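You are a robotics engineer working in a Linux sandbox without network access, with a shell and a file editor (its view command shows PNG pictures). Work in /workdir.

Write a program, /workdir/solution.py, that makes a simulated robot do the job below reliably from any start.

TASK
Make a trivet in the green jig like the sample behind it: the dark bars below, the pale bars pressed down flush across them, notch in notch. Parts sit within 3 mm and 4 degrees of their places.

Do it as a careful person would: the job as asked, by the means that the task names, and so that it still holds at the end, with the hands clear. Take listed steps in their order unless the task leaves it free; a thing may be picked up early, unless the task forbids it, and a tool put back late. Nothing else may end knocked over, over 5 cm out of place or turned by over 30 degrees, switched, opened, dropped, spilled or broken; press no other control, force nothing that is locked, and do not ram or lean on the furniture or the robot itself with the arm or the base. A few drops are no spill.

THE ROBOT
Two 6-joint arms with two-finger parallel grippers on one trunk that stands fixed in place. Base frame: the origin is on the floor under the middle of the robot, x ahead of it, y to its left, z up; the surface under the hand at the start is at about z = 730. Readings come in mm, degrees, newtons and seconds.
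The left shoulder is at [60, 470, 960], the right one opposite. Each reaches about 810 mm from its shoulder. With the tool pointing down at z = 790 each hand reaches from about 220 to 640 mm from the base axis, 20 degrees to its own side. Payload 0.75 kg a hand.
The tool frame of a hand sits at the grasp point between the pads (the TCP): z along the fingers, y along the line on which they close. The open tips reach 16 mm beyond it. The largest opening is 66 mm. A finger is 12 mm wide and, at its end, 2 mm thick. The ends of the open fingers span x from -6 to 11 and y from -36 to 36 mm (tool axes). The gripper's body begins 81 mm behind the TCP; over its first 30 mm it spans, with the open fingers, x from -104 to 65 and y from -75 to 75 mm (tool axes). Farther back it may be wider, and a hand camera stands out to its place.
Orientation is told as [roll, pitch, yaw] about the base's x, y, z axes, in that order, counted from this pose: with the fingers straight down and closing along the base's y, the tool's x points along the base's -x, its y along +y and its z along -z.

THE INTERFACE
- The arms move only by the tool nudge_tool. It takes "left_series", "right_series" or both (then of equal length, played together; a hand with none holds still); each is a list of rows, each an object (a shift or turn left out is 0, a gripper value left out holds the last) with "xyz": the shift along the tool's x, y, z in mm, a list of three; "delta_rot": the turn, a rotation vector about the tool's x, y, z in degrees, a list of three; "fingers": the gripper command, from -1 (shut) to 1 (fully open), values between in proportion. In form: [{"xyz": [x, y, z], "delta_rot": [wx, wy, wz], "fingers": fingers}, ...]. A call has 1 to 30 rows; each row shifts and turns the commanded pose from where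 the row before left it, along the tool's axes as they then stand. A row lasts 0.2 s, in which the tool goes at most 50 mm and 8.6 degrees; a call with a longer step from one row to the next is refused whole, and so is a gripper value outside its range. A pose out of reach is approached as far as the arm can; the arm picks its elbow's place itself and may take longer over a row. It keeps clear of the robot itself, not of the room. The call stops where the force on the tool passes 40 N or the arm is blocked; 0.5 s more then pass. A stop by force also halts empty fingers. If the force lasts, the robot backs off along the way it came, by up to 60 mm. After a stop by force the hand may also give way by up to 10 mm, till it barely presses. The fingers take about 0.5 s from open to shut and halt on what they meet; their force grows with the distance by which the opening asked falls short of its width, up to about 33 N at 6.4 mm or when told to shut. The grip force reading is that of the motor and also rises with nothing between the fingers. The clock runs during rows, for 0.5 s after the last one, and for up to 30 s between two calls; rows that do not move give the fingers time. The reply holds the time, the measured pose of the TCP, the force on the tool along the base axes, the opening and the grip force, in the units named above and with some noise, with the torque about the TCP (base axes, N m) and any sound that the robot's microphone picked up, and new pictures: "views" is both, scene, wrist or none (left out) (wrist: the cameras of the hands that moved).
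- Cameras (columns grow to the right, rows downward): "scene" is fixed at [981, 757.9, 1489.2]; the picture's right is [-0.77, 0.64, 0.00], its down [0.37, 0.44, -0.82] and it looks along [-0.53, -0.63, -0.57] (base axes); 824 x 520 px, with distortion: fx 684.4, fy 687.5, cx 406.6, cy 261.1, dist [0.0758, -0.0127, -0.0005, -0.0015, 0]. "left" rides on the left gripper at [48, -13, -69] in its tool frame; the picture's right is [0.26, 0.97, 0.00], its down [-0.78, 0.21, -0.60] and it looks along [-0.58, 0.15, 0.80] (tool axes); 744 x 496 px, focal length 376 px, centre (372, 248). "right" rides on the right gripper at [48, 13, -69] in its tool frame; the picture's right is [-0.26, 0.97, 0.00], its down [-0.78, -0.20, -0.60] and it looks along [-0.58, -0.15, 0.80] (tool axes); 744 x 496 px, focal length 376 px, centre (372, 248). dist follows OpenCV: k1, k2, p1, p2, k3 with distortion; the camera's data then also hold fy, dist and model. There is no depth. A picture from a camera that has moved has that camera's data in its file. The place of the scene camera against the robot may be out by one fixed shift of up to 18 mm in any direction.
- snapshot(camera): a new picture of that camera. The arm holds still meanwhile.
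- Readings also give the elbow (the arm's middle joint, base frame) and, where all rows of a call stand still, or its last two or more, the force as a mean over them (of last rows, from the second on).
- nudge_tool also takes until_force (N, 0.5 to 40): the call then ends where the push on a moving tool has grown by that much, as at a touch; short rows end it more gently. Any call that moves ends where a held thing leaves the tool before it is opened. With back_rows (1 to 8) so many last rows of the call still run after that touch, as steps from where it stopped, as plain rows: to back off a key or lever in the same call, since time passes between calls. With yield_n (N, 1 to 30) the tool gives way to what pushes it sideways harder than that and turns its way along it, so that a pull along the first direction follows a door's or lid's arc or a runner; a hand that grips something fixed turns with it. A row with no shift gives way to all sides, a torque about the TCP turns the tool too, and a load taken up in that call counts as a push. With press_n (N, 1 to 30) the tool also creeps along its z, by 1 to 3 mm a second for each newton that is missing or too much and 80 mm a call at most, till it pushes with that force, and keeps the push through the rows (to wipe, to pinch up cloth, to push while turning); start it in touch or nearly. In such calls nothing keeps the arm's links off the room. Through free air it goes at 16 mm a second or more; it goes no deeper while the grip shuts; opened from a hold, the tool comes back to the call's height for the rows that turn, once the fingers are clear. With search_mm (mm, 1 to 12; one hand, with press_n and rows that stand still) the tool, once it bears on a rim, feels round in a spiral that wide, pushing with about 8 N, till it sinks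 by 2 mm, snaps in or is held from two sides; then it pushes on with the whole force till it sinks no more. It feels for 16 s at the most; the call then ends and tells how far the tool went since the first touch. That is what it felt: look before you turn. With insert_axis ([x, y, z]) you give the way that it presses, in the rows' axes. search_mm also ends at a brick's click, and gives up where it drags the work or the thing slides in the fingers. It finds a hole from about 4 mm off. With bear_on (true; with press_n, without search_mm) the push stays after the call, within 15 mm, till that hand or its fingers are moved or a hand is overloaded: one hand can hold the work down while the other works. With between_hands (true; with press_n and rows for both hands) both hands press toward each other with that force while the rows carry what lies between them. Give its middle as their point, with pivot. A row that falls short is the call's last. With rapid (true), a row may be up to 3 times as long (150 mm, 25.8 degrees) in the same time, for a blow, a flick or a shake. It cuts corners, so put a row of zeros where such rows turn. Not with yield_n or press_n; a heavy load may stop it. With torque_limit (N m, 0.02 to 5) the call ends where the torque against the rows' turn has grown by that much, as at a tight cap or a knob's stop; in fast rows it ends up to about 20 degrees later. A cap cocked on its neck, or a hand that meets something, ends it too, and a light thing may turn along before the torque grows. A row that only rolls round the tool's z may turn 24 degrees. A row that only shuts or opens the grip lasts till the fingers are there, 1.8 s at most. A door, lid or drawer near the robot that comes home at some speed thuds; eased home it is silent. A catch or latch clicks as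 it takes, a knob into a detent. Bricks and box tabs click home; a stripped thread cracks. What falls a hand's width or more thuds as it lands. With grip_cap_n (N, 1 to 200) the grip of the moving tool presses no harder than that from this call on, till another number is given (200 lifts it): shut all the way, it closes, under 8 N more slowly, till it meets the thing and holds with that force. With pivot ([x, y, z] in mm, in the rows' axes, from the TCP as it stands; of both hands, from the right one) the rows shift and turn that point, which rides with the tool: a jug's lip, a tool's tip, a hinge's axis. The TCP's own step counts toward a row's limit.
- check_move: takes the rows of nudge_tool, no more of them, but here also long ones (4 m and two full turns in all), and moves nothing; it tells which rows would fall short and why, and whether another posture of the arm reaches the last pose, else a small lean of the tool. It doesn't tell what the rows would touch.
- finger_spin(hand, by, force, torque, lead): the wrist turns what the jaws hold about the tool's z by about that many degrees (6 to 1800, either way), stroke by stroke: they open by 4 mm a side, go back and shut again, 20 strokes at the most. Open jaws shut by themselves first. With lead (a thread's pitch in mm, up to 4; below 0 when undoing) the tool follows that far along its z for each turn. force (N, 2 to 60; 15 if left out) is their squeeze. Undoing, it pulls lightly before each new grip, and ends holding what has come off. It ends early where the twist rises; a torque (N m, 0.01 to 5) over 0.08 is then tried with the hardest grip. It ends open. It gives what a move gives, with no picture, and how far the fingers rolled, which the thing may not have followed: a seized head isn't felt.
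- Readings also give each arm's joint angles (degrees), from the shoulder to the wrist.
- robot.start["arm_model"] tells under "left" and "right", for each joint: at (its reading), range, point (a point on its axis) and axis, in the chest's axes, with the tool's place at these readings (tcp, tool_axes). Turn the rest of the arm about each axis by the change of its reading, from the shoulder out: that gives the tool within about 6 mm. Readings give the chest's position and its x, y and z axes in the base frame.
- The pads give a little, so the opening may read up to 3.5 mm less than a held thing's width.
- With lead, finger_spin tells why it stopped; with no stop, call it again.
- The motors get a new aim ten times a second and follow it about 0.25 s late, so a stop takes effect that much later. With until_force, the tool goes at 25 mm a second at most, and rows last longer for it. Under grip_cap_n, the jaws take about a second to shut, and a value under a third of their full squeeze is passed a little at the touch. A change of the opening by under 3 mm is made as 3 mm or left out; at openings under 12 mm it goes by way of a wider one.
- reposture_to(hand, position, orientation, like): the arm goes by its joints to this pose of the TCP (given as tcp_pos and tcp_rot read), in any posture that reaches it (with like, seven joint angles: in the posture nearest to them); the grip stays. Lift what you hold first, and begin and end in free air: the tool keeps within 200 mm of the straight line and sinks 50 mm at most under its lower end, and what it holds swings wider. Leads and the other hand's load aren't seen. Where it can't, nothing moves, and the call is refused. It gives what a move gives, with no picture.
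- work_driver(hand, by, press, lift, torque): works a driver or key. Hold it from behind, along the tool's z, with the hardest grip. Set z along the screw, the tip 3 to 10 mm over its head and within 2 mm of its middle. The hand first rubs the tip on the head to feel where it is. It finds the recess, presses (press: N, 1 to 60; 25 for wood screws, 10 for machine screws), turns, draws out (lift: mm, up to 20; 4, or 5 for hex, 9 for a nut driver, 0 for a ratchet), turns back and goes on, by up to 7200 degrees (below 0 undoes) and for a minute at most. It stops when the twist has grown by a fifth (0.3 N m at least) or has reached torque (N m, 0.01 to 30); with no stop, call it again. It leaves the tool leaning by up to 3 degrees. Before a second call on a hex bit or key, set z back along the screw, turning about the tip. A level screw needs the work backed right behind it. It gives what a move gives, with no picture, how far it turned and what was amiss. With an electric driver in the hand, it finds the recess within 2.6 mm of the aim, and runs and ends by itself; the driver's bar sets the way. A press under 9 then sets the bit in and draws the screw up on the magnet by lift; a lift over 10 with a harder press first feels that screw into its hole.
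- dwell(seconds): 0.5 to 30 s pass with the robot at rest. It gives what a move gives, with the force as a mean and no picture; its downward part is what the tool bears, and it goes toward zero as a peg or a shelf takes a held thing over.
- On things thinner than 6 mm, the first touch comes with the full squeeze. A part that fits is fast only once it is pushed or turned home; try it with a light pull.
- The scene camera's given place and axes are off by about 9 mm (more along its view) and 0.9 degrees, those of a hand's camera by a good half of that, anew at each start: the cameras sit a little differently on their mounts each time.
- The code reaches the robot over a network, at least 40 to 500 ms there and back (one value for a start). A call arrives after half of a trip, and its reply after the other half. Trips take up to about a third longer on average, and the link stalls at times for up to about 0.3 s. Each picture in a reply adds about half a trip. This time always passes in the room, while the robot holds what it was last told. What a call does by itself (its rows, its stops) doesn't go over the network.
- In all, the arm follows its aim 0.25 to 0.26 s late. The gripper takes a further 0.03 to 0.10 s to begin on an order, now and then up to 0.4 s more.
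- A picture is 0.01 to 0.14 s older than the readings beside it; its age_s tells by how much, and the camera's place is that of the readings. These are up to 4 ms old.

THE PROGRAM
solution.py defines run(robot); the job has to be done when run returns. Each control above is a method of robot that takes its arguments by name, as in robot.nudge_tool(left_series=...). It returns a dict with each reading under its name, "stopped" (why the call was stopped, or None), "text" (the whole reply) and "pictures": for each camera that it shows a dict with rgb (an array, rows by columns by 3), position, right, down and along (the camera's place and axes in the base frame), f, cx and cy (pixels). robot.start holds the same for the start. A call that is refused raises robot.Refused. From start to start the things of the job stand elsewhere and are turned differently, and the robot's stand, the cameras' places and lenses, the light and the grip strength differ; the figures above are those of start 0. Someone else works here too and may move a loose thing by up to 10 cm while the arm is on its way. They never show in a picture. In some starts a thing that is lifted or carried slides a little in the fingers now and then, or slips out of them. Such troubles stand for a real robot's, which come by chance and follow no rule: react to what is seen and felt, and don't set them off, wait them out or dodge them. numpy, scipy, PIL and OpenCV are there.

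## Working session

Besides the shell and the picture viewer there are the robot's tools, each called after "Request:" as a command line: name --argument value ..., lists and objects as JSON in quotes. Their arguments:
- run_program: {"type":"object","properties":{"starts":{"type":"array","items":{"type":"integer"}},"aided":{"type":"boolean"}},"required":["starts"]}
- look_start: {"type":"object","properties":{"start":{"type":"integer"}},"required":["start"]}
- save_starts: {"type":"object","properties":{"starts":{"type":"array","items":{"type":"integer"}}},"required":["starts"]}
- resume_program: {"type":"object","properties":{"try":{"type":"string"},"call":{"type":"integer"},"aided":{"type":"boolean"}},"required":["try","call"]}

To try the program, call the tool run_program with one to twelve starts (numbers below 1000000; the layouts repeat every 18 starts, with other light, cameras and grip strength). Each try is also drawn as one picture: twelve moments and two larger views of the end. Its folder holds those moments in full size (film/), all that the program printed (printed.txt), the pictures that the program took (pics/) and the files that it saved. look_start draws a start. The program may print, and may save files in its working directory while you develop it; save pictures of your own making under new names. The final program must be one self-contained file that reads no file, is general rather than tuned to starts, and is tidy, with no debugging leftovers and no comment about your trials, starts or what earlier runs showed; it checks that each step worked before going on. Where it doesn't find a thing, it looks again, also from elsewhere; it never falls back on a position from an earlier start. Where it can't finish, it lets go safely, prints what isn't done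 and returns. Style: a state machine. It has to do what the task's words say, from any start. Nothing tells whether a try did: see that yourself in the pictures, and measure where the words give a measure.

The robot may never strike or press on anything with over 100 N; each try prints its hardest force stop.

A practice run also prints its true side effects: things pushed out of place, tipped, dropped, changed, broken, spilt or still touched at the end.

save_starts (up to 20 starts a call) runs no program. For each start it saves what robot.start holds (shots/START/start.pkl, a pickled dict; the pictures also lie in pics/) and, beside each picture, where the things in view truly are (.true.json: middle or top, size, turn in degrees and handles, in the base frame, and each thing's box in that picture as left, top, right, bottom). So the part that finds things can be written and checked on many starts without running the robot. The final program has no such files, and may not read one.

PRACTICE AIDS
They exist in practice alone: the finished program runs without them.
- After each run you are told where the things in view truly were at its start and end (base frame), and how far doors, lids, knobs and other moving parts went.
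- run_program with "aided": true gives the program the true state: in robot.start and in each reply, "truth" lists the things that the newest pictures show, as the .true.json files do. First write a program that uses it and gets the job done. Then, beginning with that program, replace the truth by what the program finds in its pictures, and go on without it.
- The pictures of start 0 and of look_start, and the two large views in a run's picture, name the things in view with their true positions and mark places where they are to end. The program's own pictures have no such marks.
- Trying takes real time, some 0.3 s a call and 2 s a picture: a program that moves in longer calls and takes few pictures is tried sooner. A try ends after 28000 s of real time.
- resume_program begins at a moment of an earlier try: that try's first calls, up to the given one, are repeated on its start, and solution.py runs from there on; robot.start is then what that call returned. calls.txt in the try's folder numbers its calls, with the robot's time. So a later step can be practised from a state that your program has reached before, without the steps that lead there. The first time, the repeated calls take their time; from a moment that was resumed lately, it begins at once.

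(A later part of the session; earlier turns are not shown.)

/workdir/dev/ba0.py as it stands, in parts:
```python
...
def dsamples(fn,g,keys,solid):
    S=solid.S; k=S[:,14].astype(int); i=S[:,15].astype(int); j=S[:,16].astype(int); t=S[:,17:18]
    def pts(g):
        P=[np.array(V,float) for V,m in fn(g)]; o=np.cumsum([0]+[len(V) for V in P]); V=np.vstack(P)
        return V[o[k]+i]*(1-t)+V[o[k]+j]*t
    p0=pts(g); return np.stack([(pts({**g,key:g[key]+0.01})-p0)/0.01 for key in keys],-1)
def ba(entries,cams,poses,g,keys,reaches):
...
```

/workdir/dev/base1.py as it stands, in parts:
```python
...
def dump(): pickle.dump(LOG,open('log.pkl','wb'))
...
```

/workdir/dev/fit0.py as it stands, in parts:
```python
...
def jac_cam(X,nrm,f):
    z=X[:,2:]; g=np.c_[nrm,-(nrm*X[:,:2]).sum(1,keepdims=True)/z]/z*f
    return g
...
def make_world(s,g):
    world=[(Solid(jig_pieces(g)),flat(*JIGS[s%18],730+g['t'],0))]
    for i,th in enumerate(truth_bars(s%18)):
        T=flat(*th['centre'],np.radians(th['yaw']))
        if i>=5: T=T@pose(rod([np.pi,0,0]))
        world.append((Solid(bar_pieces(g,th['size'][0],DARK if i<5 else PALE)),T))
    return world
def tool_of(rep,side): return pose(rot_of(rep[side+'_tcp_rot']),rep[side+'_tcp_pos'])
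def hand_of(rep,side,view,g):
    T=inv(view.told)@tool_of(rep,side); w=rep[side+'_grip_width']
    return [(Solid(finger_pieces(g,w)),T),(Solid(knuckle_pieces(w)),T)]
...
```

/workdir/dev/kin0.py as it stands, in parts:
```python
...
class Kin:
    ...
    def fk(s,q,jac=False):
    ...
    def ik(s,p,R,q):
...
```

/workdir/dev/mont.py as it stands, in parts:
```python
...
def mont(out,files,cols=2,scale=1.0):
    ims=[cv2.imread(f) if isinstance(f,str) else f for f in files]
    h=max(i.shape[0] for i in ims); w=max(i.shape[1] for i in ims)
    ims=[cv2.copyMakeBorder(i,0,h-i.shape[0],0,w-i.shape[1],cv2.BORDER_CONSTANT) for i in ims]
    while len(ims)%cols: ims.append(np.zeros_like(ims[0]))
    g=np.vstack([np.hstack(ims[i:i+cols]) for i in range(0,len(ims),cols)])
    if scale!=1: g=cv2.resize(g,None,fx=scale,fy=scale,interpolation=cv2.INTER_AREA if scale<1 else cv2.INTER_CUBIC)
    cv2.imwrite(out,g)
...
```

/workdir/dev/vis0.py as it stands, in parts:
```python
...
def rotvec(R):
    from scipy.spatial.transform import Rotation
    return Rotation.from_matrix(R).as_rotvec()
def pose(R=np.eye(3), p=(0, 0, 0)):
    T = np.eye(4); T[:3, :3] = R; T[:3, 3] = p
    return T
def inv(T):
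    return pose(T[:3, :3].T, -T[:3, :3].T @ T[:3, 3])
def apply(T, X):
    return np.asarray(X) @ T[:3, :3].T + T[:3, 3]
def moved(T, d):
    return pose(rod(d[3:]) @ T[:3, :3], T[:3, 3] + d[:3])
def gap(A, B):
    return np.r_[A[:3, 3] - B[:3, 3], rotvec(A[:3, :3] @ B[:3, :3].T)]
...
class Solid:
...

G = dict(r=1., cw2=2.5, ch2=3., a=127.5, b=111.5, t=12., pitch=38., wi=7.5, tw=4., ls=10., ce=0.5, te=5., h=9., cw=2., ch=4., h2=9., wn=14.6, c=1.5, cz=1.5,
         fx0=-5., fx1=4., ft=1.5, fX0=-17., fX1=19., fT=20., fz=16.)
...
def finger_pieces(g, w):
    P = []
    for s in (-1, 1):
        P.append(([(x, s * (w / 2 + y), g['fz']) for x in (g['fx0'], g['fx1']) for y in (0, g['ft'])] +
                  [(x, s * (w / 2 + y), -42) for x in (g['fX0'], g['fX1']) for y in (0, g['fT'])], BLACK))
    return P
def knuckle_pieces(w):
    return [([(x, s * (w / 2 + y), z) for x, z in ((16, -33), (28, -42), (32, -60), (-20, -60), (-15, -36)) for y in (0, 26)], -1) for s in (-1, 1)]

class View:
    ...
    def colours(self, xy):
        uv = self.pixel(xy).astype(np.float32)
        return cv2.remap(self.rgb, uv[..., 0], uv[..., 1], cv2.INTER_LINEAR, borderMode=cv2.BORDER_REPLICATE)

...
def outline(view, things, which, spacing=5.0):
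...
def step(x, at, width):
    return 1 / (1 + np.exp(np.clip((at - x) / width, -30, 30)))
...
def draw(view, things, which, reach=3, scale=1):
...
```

```bash
cd /workdir; python3 - <<'EOF'
s=open('dev/vis0.py').read()
i=s.index("G = dict(");j=s.index("LENGTHS")
s=s[:i]+"""G = dict(a=127.7, b=111.8, t=12., r=0.8, pitch=38., wi=7.3, tw=4.2, ls=8., ce=0.4, te=5.2, h=8.2, h2=8.2, cw=2., ch=3., cw2=2., ch2=3., wn=15., c=1.5, cz=1.5,
         fx0=-5., fx1=4., ft=1.5, fX0=-17., fX1=19., fT=20., fz=16., fy=0., fY=0.)
"""+s[j:]
s=s.replace("for y in (0, g['ft'])","for y in (g['fy'], g['ft'])").replace("for y in (0, g['fT'])","for y in (g['fy'], g['fT'])")
open('dev/vis0.py','w').write(s)
EOF
cat > dev/ba2.py <<'EOF'
from ba0 import *
import vis0
L=pickle.load(open('runs/003_start3/log.pkl','rb'))
groups={}
for e in L:
    if e['tag']=='cal': groups.setdefault((3,e['side']),[]).append((View(e['rep']['pictures'][e['side']]),e['rep'],e['side']))
for s in range(18):
    d=pickle.load(open(f'shots/{s}/start.pkl','rb'))
    for side in ('left','right'): groups.setdefault((s,side),[]).append((View(d['pictures'][side]),d,side))
K=list(groups); M={k:inv(tool_of(groups[k][0][1],k[1]))@groups[k][0][0].told for k in K}; M0=dict(M)
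for side in ('left','right'):
    a=np.array([np.r_[M[k][:3,3],np.degrees(rotvec(M[k][:3,:3]))] for k in K if k[1]==side]); print(side,a.mean(0).round(2),a.std(0).round(2))
def seekf(view,X,nrm,reach):
    f=view.f[0]; xy=X[:,:2]/X[:,2:]; s=np.arange(-reach-4,reach+5.); tan=nrm[:,::-1]*[1,-1]
    line=xy[:,None]+s[None,:,None]*nrm[:,None]/f
    col=sum(view.colours(line+k*tan[:,None]/f) for k in (-1,0,1))/3
    n=np.arange(len(X)); lum=col[...,1]; pi=step(-lum,-75,8); po=step(lum,70,8)
    g=np.linalg.norm(col[:,2:]-col[:,:-2],axis=2)[:,2:-2]; w=2*reach+1
    a=(pi[:,1:1+w]+pi[:,2:2+w])/2; b=(po[:,6:6+w]+po[:,7:7+w])/2
    gm=g[:,1:-1]; peak=(gm>=g[:,:-2])&(gm>=g[:,2:]); score=a*b*peak*gm/(gm+25)
    k=(score*np.exp(-0.5*(s[4:-4]/(reach+1))**2)).argmax(1); l,m,r=g[n,k],g[n,k+1],g[n,k+2]
    return s[4:-4][k]+np.clip(0.5*(l-r)/np.minimum(l-2*m+r,-1e-6),-0.5,0.5),score[n,k]
g=dict(G); keys=['fx0','fx1','ft','fX0','fX1','fT','fy']
for reach in (40,30,20,12,8,5,3,3,3):
    N=6*len(K)+len(keys); rows=[];offs=[];scs=[]
    for c,k in enumerate(K):
        for v,rep,side in groups[k]:
            w=rep[side+'_grip_width']; fn=lambda g:finger_pieces(g,w); sol=Solid(fn(g)); dS=dsamples(fn,g,keys,sol); T=inv(M[k])
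            X,nrm,inner,outer,who,idx=outline(v,[(sol,T),(Solid(knuckle_pieces(w)),T)],[0])
            off,sc=seekf(v,X,nrm,reach); ok=sc>0.2; X,nrm,off,sc,idx=[a[ok] for a in (X,nrm,off,sc,idx)]
            gr=jac_cam(X,nrm,v.f[0])@M[k][:3,:3].T; r=X@M[k][:3,:3].T
            Jm=np.zeros((len(X),N)); Jm[:,6*c:6*c+6]=-np.c_[gr,np.cross(r,gr)]; Jm[:,-len(keys):]=np.einsum('ni,nik->nk',gr,dS[idx])
            rows.append(Jm);offs.append(off);scs.append(sc)
    Jm=np.vstack(rows);off=np.concatenate(offs);sc=np.concatenate(scs)
    D=np.r_[np.tile([1/9.]*3+[1/0.006**2]*3,len(K)),[.1]*len(keys)]; e0=np.r_[np.concatenate([gap(M[k],M0[k]) for k in K]),[0]*len(keys)]; d=np.zeros(N)
    for it in range(6):
        res=off-Jm@d; cc=max(0.5,reach/3*0.75**it); w=sc/(1+(res/cc)**2)/cc**2/4
        d=np.linalg.solve(Jm.T@(Jm*w[:,None])+np.diag(D),Jm.T@(w*off)-D*e0)
    for c,k in enumerate(K): M[k]=moved(M[k],d[6*c:6*c+6])
    g={**g,**{k:g[k]+x for k,x in zip(keys,d[-len(keys):])}}
    print(reach,len(off),np.median(abs(res)).round(3),(abs(res)<1).mean().round(2),{k:round(float(g[k]),2) for k in keys})
for side in ('left','right'):
    a=np.array([gap(M[k],M0[k])*[1,1,1,57.3,57.3,57.3] for k in K if k[1]==side]); print(side,a.mean(0).round(2),a.std(0).round(2)); print(a[:5].round(2))
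    a=np.array([np.r_[M[k][:3,3],np.degrees(rotvec(M[k][:3,:3]))] for k in K if k[1]==side]); print('abs',side,a.mean(0).round(2),a.std(0).round(2))
pickle.dump((M,g),open('dev/mount.pkl','wb'))
EOF
python3 dev/ba2.py
```

```text
left [ 47.95 -12.73 -69.3  -31.16 -23.99  72.45] [0.85 0.84 0.14 0.05 0.07 0.04]
right [ 47.8   12.67 -68.99 -25.69 -33.37 100.81] [0.22 0.2  0.18 0.07 0.06 0.06]
40 12922 1.016 0.5 {'fx0': -4.57, 'fx1': 7.05, 'ft': 1.35, 'fX0': -14.72, 'fX1': 20.63, 'fT': 21.11, 'fy': 1.75}
30 12028 0.358 0.8 {'fx0': -1.3, 'fx1': 7.71, 'ft': -0.0, 'fX0': -19.47, 'fX1': 21.57, 'fT': 23.0, 'fy': 4.29}
20 13505 0.337 0.82 {'fx0': -1.73, 'fx1': 7.48, 'ft': 0.29, 'fX0': -19.4, 'fX1': 21.13, 'fT': 23.26, 'fy': 4.32}
12 13003 0.227 0.85 {'fx0': -1.81, 'fx1': 7.42, 'ft': 0.32, 'fX0': -19.6, 'fX1': 21.16, 'fT': 23.09, 'fy': 4.43}
8 12865 0.182 0.86 {'fx0': -1.84, 'fx1': 7.38, 'ft': 0.34, 'fX0': -19.76, 'fX1': 21.17, 'fT': 23.1, 'fy': 4.53}
5 12692 0.141 0.88 {'fx0': -1.81, 'fx1': 7.39, 'ft': 0.35, 'fX0': -19.89, 'fX1': 21.15, 'fT': 23.34, 'fy': 4.64}
3 12473 0.132 0.9 {'fx0': -1.73, 'fx1': 7.38, 'ft': 0.3, 'fX0': -20.26, 'fX1': 21.01, 'fT': 23.97, 'fy': 4.83}
3 12616 0.131 0.91 {'fx0': -1.65, 'fx1': 7.37, 'ft': 0.24, 'fX0': -20.61, 'fX1': 20.93, 'fT': 24.39, 'fy': 5.0}
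3 12571 0.131 0.92 {'fx0': -1.62, 'fx1': 7.36, 'ft': 0.22, 'fX0': -20.76, 'fX1': 20.87, 'fT': 24.63, 'fy': 5.08}
left [-0.35  1.73  0.39  0.26  0.01  0.06] [3.61 3.32 4.09 0.4  0.39 0.33]
[[ 2.43 -2.08 -3.08  0.14  0.58 -0.19]
 [ 0.45  7.42  8.16 -0.31  0.09  0.63]
 [ 7.86 -0.44 -1.    0.44  0.63  0.03]
 [-3.92  1.48 -0.01 -0.11 -0.67 -0.16]
 [-4.89  6.24  4.26  0.3  -0.56  0.31]]
abs left [ 47.61 -11.   -68.9  -30.92 -24.17  72.44] [3.43 3.28 4.09 0.42 0.38 0.36]
right [ 0.36 -0.94 -0.79 -0.21 -0.06 -0.13] [3.52 3.72 4.84 0.29 0.24 0.31]
[[  5.95   1.74  -1.62  -0.59   0.24   0.24]
 [  2.47  -1.11   2.17  -0.13   0.02  -0.08]
 [  6.32  -3.36 -12.18  -0.1   -0.34  -0.44]
 [  1.68  -1.3    1.25   0.2    0.24   0.01]
 [  3.61  -0.77   1.87   0.02  -0.14  -0.64]]
abs right [ 48.16  11.73 -69.78 -25.91 -33.19 100.75] [3.5  3.77 4.85 0.36 0.24 0.35]
```

```bash
cd /workdir; sed -i "s/for y in (g\['fy'\], g\['fT'\])/for y in (g['fY'], g['fT'])/" dev/vis0.py; sed -i "s/keys=\['fx0','fx1','ft','fX0','fX1','fT','fy'\]/keys=['fx0','fx1','ft','fX0','fX1','fT']/" dev/ba2.py; cat >> dev/ba2.py <<'EOF'
ims=[]
for k,i in (((3,'right'),0),((3,'right'),3),((3,'right'),5),((3,'left'),1),((2,'right'),0),((1,'left'),0)):
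    v,rep,side=groups[k][i]; w=rep[side+'_grip_width']; T=inv(M[k])
    im=draw(v,[(Solid(finger_pieces(g,w)),T),(Solid(knuckle_pieces(w)),T)],[0]); ims.append(im[100:,100:650])
mont('pics/m.png',ims,3)
EOF
python3 dev/ba2.py | tail -16
```

```text
3 11878 0.189 0.84 {'fx0': -1.51, 'fx1': 8.51, 'ft': 1.5, 'fX0': -11.33, 'fX1': 22.3, 'fT': 19.99}
3 11848 0.188 0.84 {'fx0': -1.52, 'fx1': 8.51, 'ft': 1.51, 'fX0': -11.32, 'fX1': 22.29, 'fT': 19.98}
left [-0.39  3.68  0.65  1.08  0.02  0.42] [3.33 3.17 3.88 0.43 0.45 0.34]
[[ 2.32  2.31 -3.21  2.08  0.72  0.86]
 [ 0.18  8.45  8.26  0.18  0.21  0.83]
 [ 7.18  1.43 -0.63  1.1   0.84  0.37]
 [-3.61  4.36  0.14  1.25 -0.73  0.4 ]
 [-4.78  7.28  4.68  0.78 -0.61  0.5 ]]
abs left [ 47.56  -9.05 -68.65 -30.16 -24.77  72.56] [3.16 3.08 3.87 0.46 0.5  0.38]
right [ 0.39 -2.86 -0.63 -1.07 -0.03 -0.51] [2.96 4.04 4.51 0.52 0.31 0.28]
[[  5.63  -2.62  -1.87  -2.47   0.46  -0.88]
 [  2.14  -3.8    2.09  -1.33   0.21  -0.69]
 [  5.75  -4.72 -10.92  -0.51  -0.3   -0.66]
 [  1.4   -3.97   1.24  -1.02   0.4   -0.58]
 [  3.24  -2.94   1.94  -0.88   0.01  -1.09]]
abs right [ 48.19   9.81 -69.63 -26.57 -32.31 100.71] [2.94 4.08 4.52 0.4  0.62 0.3 ]
```

View /workdir/pics/m.png

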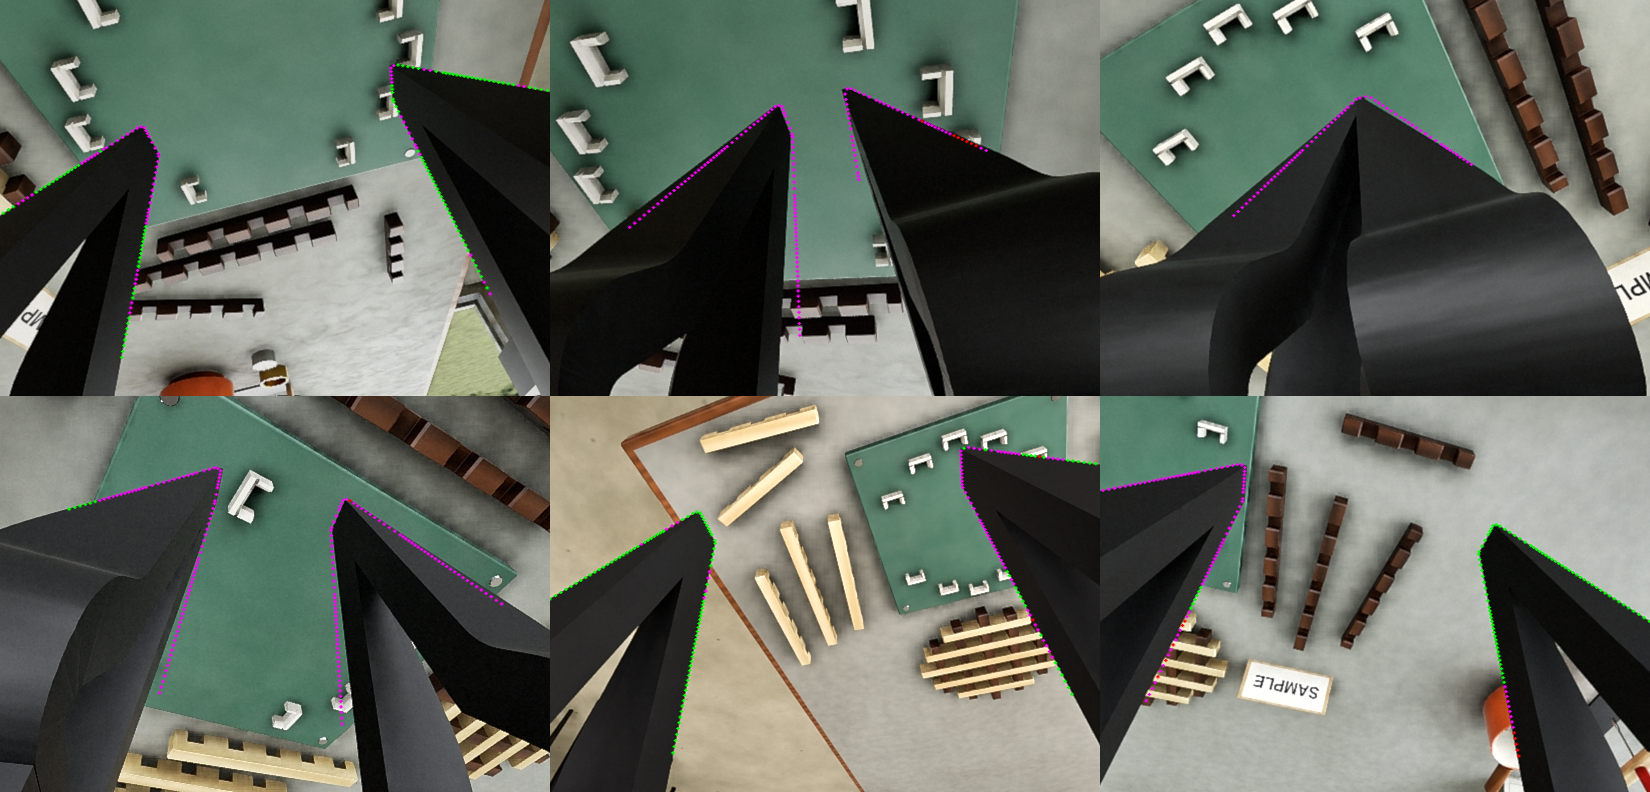

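```bash
cd /workdir; sed -i "s/keys=\['fx0','fx1','ft','fX0','fX1','fT'\]/keys=['fx0','fx1','ft','fX0','fX1','fT','fY']/" dev/ba2.py; python3 dev/ba2.py | tail -16;  sed -i "s/keys=\['fx0','fx1','ft','fX0','fX1','fT','fY'\]/keys=['fx0','fx1','ft','fX0','fX1','fT','fY','fy']/; s/^g=dict(G);/g={**G,'fY':4.,'ft':2.5,'fx0':-2.,'fx1':7.};/" dev/ba2.py; python3 dev/ba2.py | tail -16
```

```text
3 12932 0.077 0.97 {'fx0': -1.2, 'fx1': 8.72, 'ft': 1.78, 'fX0': -21.84, 'fX1': 20.31, 'fT': 27.37, 'fY': 5.67}
3 12932 0.077 0.97 {'fx0': -1.2, 'fx1': 8.72, 'ft': 1.78, 'fX0': -21.84, 'fX1': 20.31, 'fT': 27.37, 'fY': 5.67}
left [-0.37  1.09  1.1  -0.04  0.05 -0.17] [3.74 3.51 4.05 0.36 0.3  0.34]
[[ 2.57 -2.95 -2.15 -0.28  0.39 -0.5 ]
 [ 0.54  6.98  8.72 -0.5   0.07  0.44]
 [ 8.09 -1.34 -0.1   0.04  0.35 -0.29]
 [-4.13  0.91  0.6  -0.41 -0.42 -0.35]
 [-4.96  5.93  4.79  0.14 -0.36  0.2 ]]
abs left [ 47.59 -11.63 -68.2  -31.19 -23.87  72.31] [3.57 3.47 4.04 0.36 0.31 0.36]
right [ 0.37 -0.31 -0.12  0.09 -0.03  0.08] [3.63 3.81 4.79 0.26 0.26 0.33]
[[  6.29   2.68  -0.58  -0.15  -0.17   0.58]
 [  2.56  -0.31   2.91   0.24  -0.1    0.22]
 [  6.57  -2.87 -11.48   0.1   -0.48  -0.29]
 [  1.72  -0.54   1.96   0.54   0.18   0.29]
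 [  3.72   0.02   2.63   0.39  -0.28  -0.35]]
abs right [ 48.17  12.36 -69.11 -25.63 -33.49 100.85] [3.62 3.85 4.81 0.36 0.21 0.36]
3 13012 0.077 0.97 {'fx0': -1.12, 'fx1': 8.82, 'ft': 1.79, 'fX0': -21.69, 'fX1': 20.43, 'fT': 27.31, 'fY': 5.66, 'fy': 0.02}
3 13012 0.077 0.97 {'fx0': -1.12, 'fx1': 8.82, 'ft': 1.79, 'fX0': -21.69, 'fX1': 20.43, 'fT': 27.31, 'fY': 5.66, 'fy': 0.02}
left [-0.24  1.1   1.06 -0.04  0.04 -0.16] [3.74 3.5  4.05 0.37 0.3  0.34]
[[ 2.7  -2.94 -2.2  -0.26  0.38 -0.49]
 [ 0.67  6.99  8.69 -0.5   0.06  0.44]
 [ 8.21 -1.33 -0.15  0.05  0.35 -0.29]
 [-4.    0.91  0.56 -0.41 -0.43 -0.34]
 [-4.83  5.93  4.76  0.14 -0.37  0.2 ]]
abs left [ 47.71 -11.63 -68.24 -31.19 -23.88  72.31] [3.57 3.47 4.05 0.36 0.31 0.36]
right [ 0.24 -0.54  0.16  0.08 -0.02  0.1 ] [4.2  3.66 4.92 0.26 0.29 0.31]
[[  6.41   2.66  -0.63  -0.16  -0.17   0.57]
 [  2.68  -0.32   2.87   0.23  -0.1    0.22]
 [  6.69  -2.87 -11.52   0.1   -0.49  -0.29]
 [  1.85  -0.55   1.91   0.53   0.17   0.28]
 [  3.84   0.01   2.59   0.38  -0.29  -0.35]]
abs right [ 48.04  12.13 -68.83 -25.63 -33.48 100.87] [4.19 3.69 4.94 0.39 0.23 0.34]
```

```bash
cd /workdir; sed -i "s/fx0=-5., fx1=4., ft=1.5, fX0=-17., fX1=19., fT=20., fz=16., fy=0., fY=0./fx0=-1.2, fx1=8.7, ft=1.8, fX0=-21.8, fX1=20.3, fT=27.4, fz=16., fy=0., fY=5.7/; s/for y in (0, 26)/for y in (4, 31)/" dev/vis0.py; cat > dev/err0.py <<'EOF'
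from ba0 import *
L=pickle.load(open('runs/003_start3/log.pkl','rb')); st=L[0]['rep']
E=[];EE=[]
for e in L:
    if e['tag']=='cal':
        v=View(e['rep']['pictures'][e['side']]); E.append((v,hand_of(e['rep'],e['side'],v,G)));EE.append(e)
cams,poses,g=pickle.load(open('dev/ba3b.pkl','rb'))
poses[0][2,3]=742
cams,poses,g=ba(E,cams,poses,G,['t','wn'],(4,3,3,2))
for a,(s,b) in zip(poses,make_world(3,G)): print(gap(a,b)[:2].round(2),np.degrees(gap(a,b)[5]).round(2),end='; ')
print()
M,_=pickle.load(open('dev/mount.pkl','rb'))
out=[]
for e,T in zip(EE,cams):
    side=e['side'];k=Kin(st,side); Tt=T@inv(M[(3,side)])
    q=k.ik(Tt[:3,3],Tt[:3,:3],e['qm']); d=gap(Tt,tool_of(e['rep'],side))
    print(side[0],np.degrees(e['qm']).round(0),'dq',np.degrees(q-e['qm']).round(2),'dir',np.sign(e['q']-e['q0']).astype(int),d[:3].round(1))
    out.append((side,e['qm'],Tt,T,np.sign(e['q']-e['q0'])))
pickle.dump(out,open('dev/err3.pkl','wb'))
EOF
python3 dev/err0.py | tail -46
```

```text
4 0 5120 -0.06 0.15
[ 0. -0.] 0.0; [0.14 0.65] -0.32; [0.65 0.04] 0.23; [1.68 0.03] -0.3; [-0.5   0.35] -0.03; [-0.35  1.24] -0.22; [ 0.24 -0.24] 0.53; [0.45 0.3 ] -0.05; [0.32 0.09] 0.42; [-0.07 -0.69] -0.27; [0.18 0.03] -0.14; 
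r [ 39.  43.  58.   7.  81. -54.] dq [-1.15  0.06 -0.21  2.84  0.59 -3.98] dir [ 1  1 -1  1  1 -1] [ 0.4 -1.1  2. ]
r [ 47.  22. 100.   2.  49. -15.] dq [-1.23 -0.12  0.1   2.69  0.33 -3.94] dir [ 1 -1  1 -1 -1  1] [ 1.1 -2.6  0.6]
r [ 62.  24.  98. -11.  43.  65.] dq [-1.3  -0.3   0.42  2.86  0.23 -4.12] dir [ 1  1 -1 -1 -1  1] [ 1.9 -5.5 -0.9]
r [ 48.  36.  80.  -7.  61. -43.] dq [-1.2  -0.11  0.14  2.84  0.31 -4.02] dir [-1  1 -1  1  1 -1] [-0.1 -3.2 -0.5]
r [37. 37. 67. 16. 80. 20.] dq [-1.32  0.19 -0.46  2.89  0.85 -4.02] dir [-1 -1 -1  1  1  1] [ 2.  -1.   3.6]
r [51. 53. 35. 11. 88. 65.] dq [-1.18 -0.62  1.02  2.75 -0.1  -4.21] dir [ 1  1 -1 -1  1  1] [ 1.1 -3.   2.9]
r [ 38.  60.  37.  -2.  87. -45.] dq [-1.16  0.07 -0.29  2.86  0.61 -3.97] dir [-1  1  1 -1 -1 -1] [ 0.1 -1.9  0.8]
r [ 40.  31.  91.   9.  46. -47.] dq [-1.28 -0.07  0.01  3.09  0.46 -4.21] dir [ 1 -1  1  1 -1 -1] [ 2.1 -2.8  1.4]
r [ 43.  40.  75.  14.  64. -35.] dq [-1.2  -0.12  0.07  2.83  0.43 -3.93] dir [ 1  1 -1  1  1  1] [ 1.7 -1.3  2.9]
r [ 50.  60.  40.  -7.  76. 111.] dq [-1.27 -0.08  0.03  2.9   0.5  -4.11] dir [ 1  1 -1 -1  1  1] [ 1.4 -4.1 -0.4]
r [ 42.  26. 101.  16.  50. -20.] dq [-1.32 -0.09  0.04  2.91  0.48 -4.16] dir [-1 -1  1  1 -1 -1] [ 2.1 -1.3  2.3]
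r [ 43.  31.  89.  -2.  49. -30.] dq [-1.29 -0.08  0.01  3.05  0.52 -4.15] dir [ 1  1 -1 -1 -1 -1] [ 0.8 -3.4  0.3]
r [ 60.  33.  85. -11.  55.  80.] dq [-1.27 -0.32  0.46  2.72  0.18 -3.96] dir [ 1  1 -1 -1  1  1] [ 1.1 -5.2 -0.8]
r [53. 32. 79.  3. 60. 77.] dq [-1.26 -0.23  0.32  2.8   0.26 -4.02] dir [-1 -1 -1  1  1 -1] [ 1.4 -3.3  0.8]
r [ 30.  24. 107.  16.  67.  17.] dq [-1.53  0.26 -0.52  2.86  1.17 -4.26] dir [-1 -1  1  1  1 -1] [2.  1.  3.4]
r [52. 21. 99. -4. 76. 51.] dq [-1.3  -0.38  0.53  2.6   0.11 -4.21] dir [ 1 -1 -1 -1  1  1] [-2.5 -2.3  0.4]
r [ 18.  29.  90.   9.  52. -85.] dq [-0.98 -0.14 -0.16  2.44  0.53 -3.55] dir [-1  1 -1  1 -1 -1] [ 1.  -1.4  2.9]
r [ 42.  18. 106.  -8.  70. -50.] dq [-1.62 -0.36  0.34  3.03  0.14 -4.69] dir [ 1 -1  1 -1  1  1] [-2.5 -2.2  0.2]
r [47. 21. 94.  1. 77. 64.] dq [-1.43 -0.3   0.36  2.82  0.24 -4.3 ] dir [ 1  1 -1  1  1  1] [-1.3 -1.7  1.2]
r [ 20.   3. 131.  10.  35. -46.] dq [-1.2  -0.06 -0.15  2.57  0.55 -3.85] dir [-1 -1  1  1 -1 -1] [ 1.  -1.2  1.4]
r [ 69.  21. 110. -25.  57. 119.] dq [-1.34 -0.47  0.56  2.69  0.26 -4.1 ] dir [ 1  1 -1 -1  1  1] [-1.2 -7.3 -1.2]
r [ 44.  30.  73.  10. 103.  18.] dq [-1.47  0.17 -0.47  2.86  1.04 -4.25] dir [-1  1 -1  1  1 -1] [ 0.8 -0.7  3.9]
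l [57. 46. 50. -2. 81. -7.] dq [-0.42  0.42 -0.61  0.46  1.   -0.49] dir [ 1  1 -1 -1  1 -1] [ 1.3  2.7 -1.1]
l [ 54.  43.  66.  -8.  74. -17.] dq [-0.37  0.31 -0.57  0.4   1.13 -0.48] dir [-1 -1  1 -1 -1 -1] [ 0.6  2.8 -0.1]
l [ 45.  46.  58.   3.  70. -28.] dq [-0.43  0.51 -0.83  0.56  1.11 -0.45] dir [-1  1 -1  1 -1 -1] [ 1.2  2.3 -0.9]
l [58. 52. 45.  0. 75. 28.] dq [-0.43  0.5  -0.74  0.38  1.05 -0.45] dir [ 1  1 -1 -1  1  1] [ 1.9  3.  -1.5]
l [ 52.  63.  24.  -5.  99. -33.] dq [-0.37  1.16 -2.09  0.38  1.72 -0.52] dir [-1  1 -1 -1  1 -1] [ 0.8  2.6 -0.9]
l [ 40.  42.  80.  14.  47. -24.] dq [-0.36  0.29 -0.68  0.17  1.22 -0.09] dir [-1 -1  1  1 -1  1] [1.  2.1 0.1]
l [55. 39. 67. -3. 74.  0.] dq [-0.38  0.36 -0.58  0.38  1.09 -0.4 ] dir [ 1 -1 -1 -1  1  1] [ 1.   2.5 -0.4]
l [ 56.  56.  40. -17.  87. -42.] dq [-0.43  0.55 -0.83  0.48  1.01 -0.64] dir [ 1  1 -1 -1  1 -1] [ 1.2  3.  -1.6]
l [ 52.  36.  85.   1.  46. -45.] dq [-0.43  0.23 -0.32  0.49  0.91 -0.41] dir [-1 -1  1  1 -1 -1] [ 1.1  3.  -1.1]
l [53. 47. 47.  6. 88.  4.] dq [-0.21  0.68 -1.13  0.14  1.32 -0.18] dir [ 1  1 -1  1  1  1] [ 0.7  1.6 -0.5]
l [56. 42. 81. -3. 35. 33.] dq [-0.51  0.27 -0.33  0.43  0.83 -0.48] dir [ 1 -1  1 -1 -1  1] [ 2.7  3.7 -1.9]
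l [ 57.  57.  28.   9.  86. 101.] dq [-0.47  0.29 -0.34  0.54  0.89 -0.55] dir [ 1  1 -1  1  1  1] [ 1.4  3.5 -1.3]
l [ 51.  62.  38.  -3.  75. -14.] dq [-0.42  0.54 -0.92  0.5   1.08 -0.46] dir [-1  1  1 -1 -1 -1] [ 1.3  2.9 -1. ]
l [ 60.  33.  88.  -8.  45. -10.] dq [-0.47  0.23 -0.32  0.41  0.94 -0.43] dir [ 1 -1  1 -1 -1  1] [ 2.   3.5 -1.2]
l [ 45.  12. 128.  -8.  22.  44.] dq [-0.67 -0.05 -0.24  0.79  1.19 -0.95] dir [-1 -1  1 -1 -1  1] [1.1 4.4 0.1]
l [ 32.  18. 104. -11.  49. -22.] dq [-0.56  0.35 -0.92  0.67  1.5  -0.87] dir [-1  1 -1 -1  1 -1] [1.2 2.8 1. ]
l [ 17.  25. 108.  32.  37. -62.] dq [-0.55  0.34 -0.87  0.18  1.46 -0.18] dir [-1  1  1  1 -1 -1] [1.7 1.5 1.2]
l [25. 32. 82. 30. 69. 55.] dq [-0.25  0.57 -1.29  0.01  1.54  0.23] dir [ 1  1 -1 -1  1  1] [1.5 0.6 1.9]
l [ 53.  30.  90. -19.  65.  91.] dq [-0.52  0.13 -0.27  0.4   0.94 -0.68] dir [ 1 -1  1 -1 -1  1] [1.1 4.1 0.2]
l [ 31.  19. 114.  18.  53. -73.] dq [-0.53  0.07 -0.37  0.31  1.18 -0.19] dir [-1 -1  1  1 -1 -1] [0.1 2.  1.7]
l [ 26.  39.  77.   4.  80. -13.] dq [-0.3   0.55 -1.3   0.13  1.77 -0.21] dir [-1  1 -1 -1  1  1] [1.  1.5 2.3]
l [ 33.  39.  79. -10.  75. -52.] dq [-0.33  0.36 -0.87  0.16  1.4  -0.4 ] dir [ 1 -1  1 -1 -1 -1] [0.5 2.4 1.5]
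```

```bash
cd /workdir; cat > dev/err1.py <<'EOF'
from ba0 import *
from scipy.optimize import least_squares
L=pickle.load(open('runs/003_start3/log.pkl','rb')); st=L[0]['rep']
M,_=pickle.load(open('dev/mount.pkl','rb'))
out=pickle.load(open('dev/err3.pkl','rb'))
for side in ('right','left'):
    k=Kin(st,side); D=[o for o in out if o[0]==side]
    def feats(q):
        p,R,Jm=k.fk(q,True); z=R[:,2]
        lever=(Jm[:3].T@[0,0,-1.])+ (Jm[3:].T@np.cross(-z*110,[0,0,-1.]))
        return lever/500
    for name,ns,nb,nm in (('off',0,0,0),('off+mount',0,0,1),('off+sag',1,0,0),('off+sag+mount',1,0,1),('off+sag+mount+dir',1,1,1)):
        def res(x):
            r=[]
            for _,q,Tt,T,dr in D:
                p,R=k.fk(q+np.radians(x[:6]+ns*x[6:12]*feats(q)+nb*x[18:24]*dr))
                Tc=pose(R,p)@moved(M[(3,side)],nm*x[12:18]*[1,1,1,.01745,.01745,.01745])
                d=gap(Tc,T); d[:3]=apply(Tc,[0,0,100])-apply(T,[0,0,100])
                r.append(d*[1,1,1,200,200,200])
            return np.r_[np.concatenate(r),x[:6]*0.05,x[6:12]*0.3,x[12:15]*0.5,x[15:18]*1.5,x[18:]*0.3]
        s=least_squares(res,np.zeros(24),loss='soft_l1',f_scale=0.5); r=res(s.x)[:6*len(D)].reshape(-1,6)/[1,1,1,3.49,3.49,3.49]
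        print(side,name,'rms',np.sqrt((r**2).mean(0)).round(2),'\n    ',s.x.round(2))
EOF
python3 dev/err1.py
```

```text
right off rms [0.59 0.94 0.36 0.11 0.16 0.07] 
     [-1.25 -0.12  0.06  2.83  0.45 -4.08  0.    0.    0.    0.    0.    0.    0.    0.    0.    0.    0.    0.    0.    0.    0.    0.    0.    0.  ]
right off+mount rms [0.58 0.58 0.41 0.11 0.16 0.07] 
     [-1.21 -0.19  0.19  2.83  0.41 -4.08  0.   -0.    0.   -0.    0.    0.   -0.61 -0.61  0.02 -0.01 -0.02  0.04  0.    0.    0.    0.    0.    0.  ]
right off+sag rms [0.62 0.92 0.33 0.12 0.15 0.07] 
     [-1.25 -0.17 -0.07  2.83  0.43 -4.08 -0.    0.04  0.31 -0.5  -1.13  0.    0.    0.    0.    0.    0.    0.    0.    0.    0.    0.    0.    0.  ]
right off+sag+mount rms [0.62 0.53 0.37 0.12 0.14 0.06] 
     [-1.21 -0.28  0.15  2.83  0.38 -4.08 -0.    0.08  0.14 -1.05 -1.11  0.   -0.63 -0.61 -0.02 -0.01 -0.    0.03  0.    0.    0.    0.    0.    0.  ]
right off+sag+mount+dir rms [0.61 0.53 0.37 0.11 0.15 0.06] 
     [-1.21 -0.31  0.19  2.83  0.4  -4.08 -0.    0.11  0.04 -1.12 -1.21  0.   -0.62 -0.61  0.02 -0.01 -0.01  0.03 -0.   -0.01 -0.02 -0.01 -0.02 -0.01]
left off rms [0.5  0.87 0.83 0.15 0.09 0.09] 
     [-0.42  0.34 -0.56  0.43  1.03 -0.45  0.    0.    0.    0.    0.    0.    0.    0.    0.    0.    0.    0.    0.    0.    0.    0.    0.    0.  ]
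left off+mount rms [0.49 0.8  0.74 0.14 0.08 0.07] 
     [-0.43  0.44 -0.48  0.46  0.88 -0.46 -0.   -0.    0.   -0.   -0.    0.   -0.33  0.06 -1.37 -0.04  0.    0.    0.    0.    0.    0.    0.    0.  ]
left off+sag rms [0.51 0.73 0.61 0.17 0.1  0.09] 
     [-0.43 -0.39  0.31  0.44  1.05 -0.46 -0.    0.71 -1.62 -0.59  1.68  0.    0.    0.    0.    0.    0.    0.    0.    0.    0.    0.    0.    0.  ]
left off+sag+mount rms [0.5  0.65 0.62 0.16 0.09 0.07] 
     [-0.43 -0.13  0.22  0.47  0.92 -0.47 -0.    0.54 -1.31 -1.42  0.7   0.   -0.29  0.09 -1.12 -0.05  0.01  0.    0.    0.    0.    0.    0.    0.  ]
left off+sag+mount+dir rms [0.47 0.67 0.61 0.15 0.11 0.06] 
     [-0.43 -0.17  0.16  0.48  0.91 -0.47 -0.    0.57 -1.18 -0.74  0.38  0.   -0.32  0.09 -1.12 -0.05  0.02  0.    0.01 -0.02 -0.    0.04 -0.02  0.01]
```

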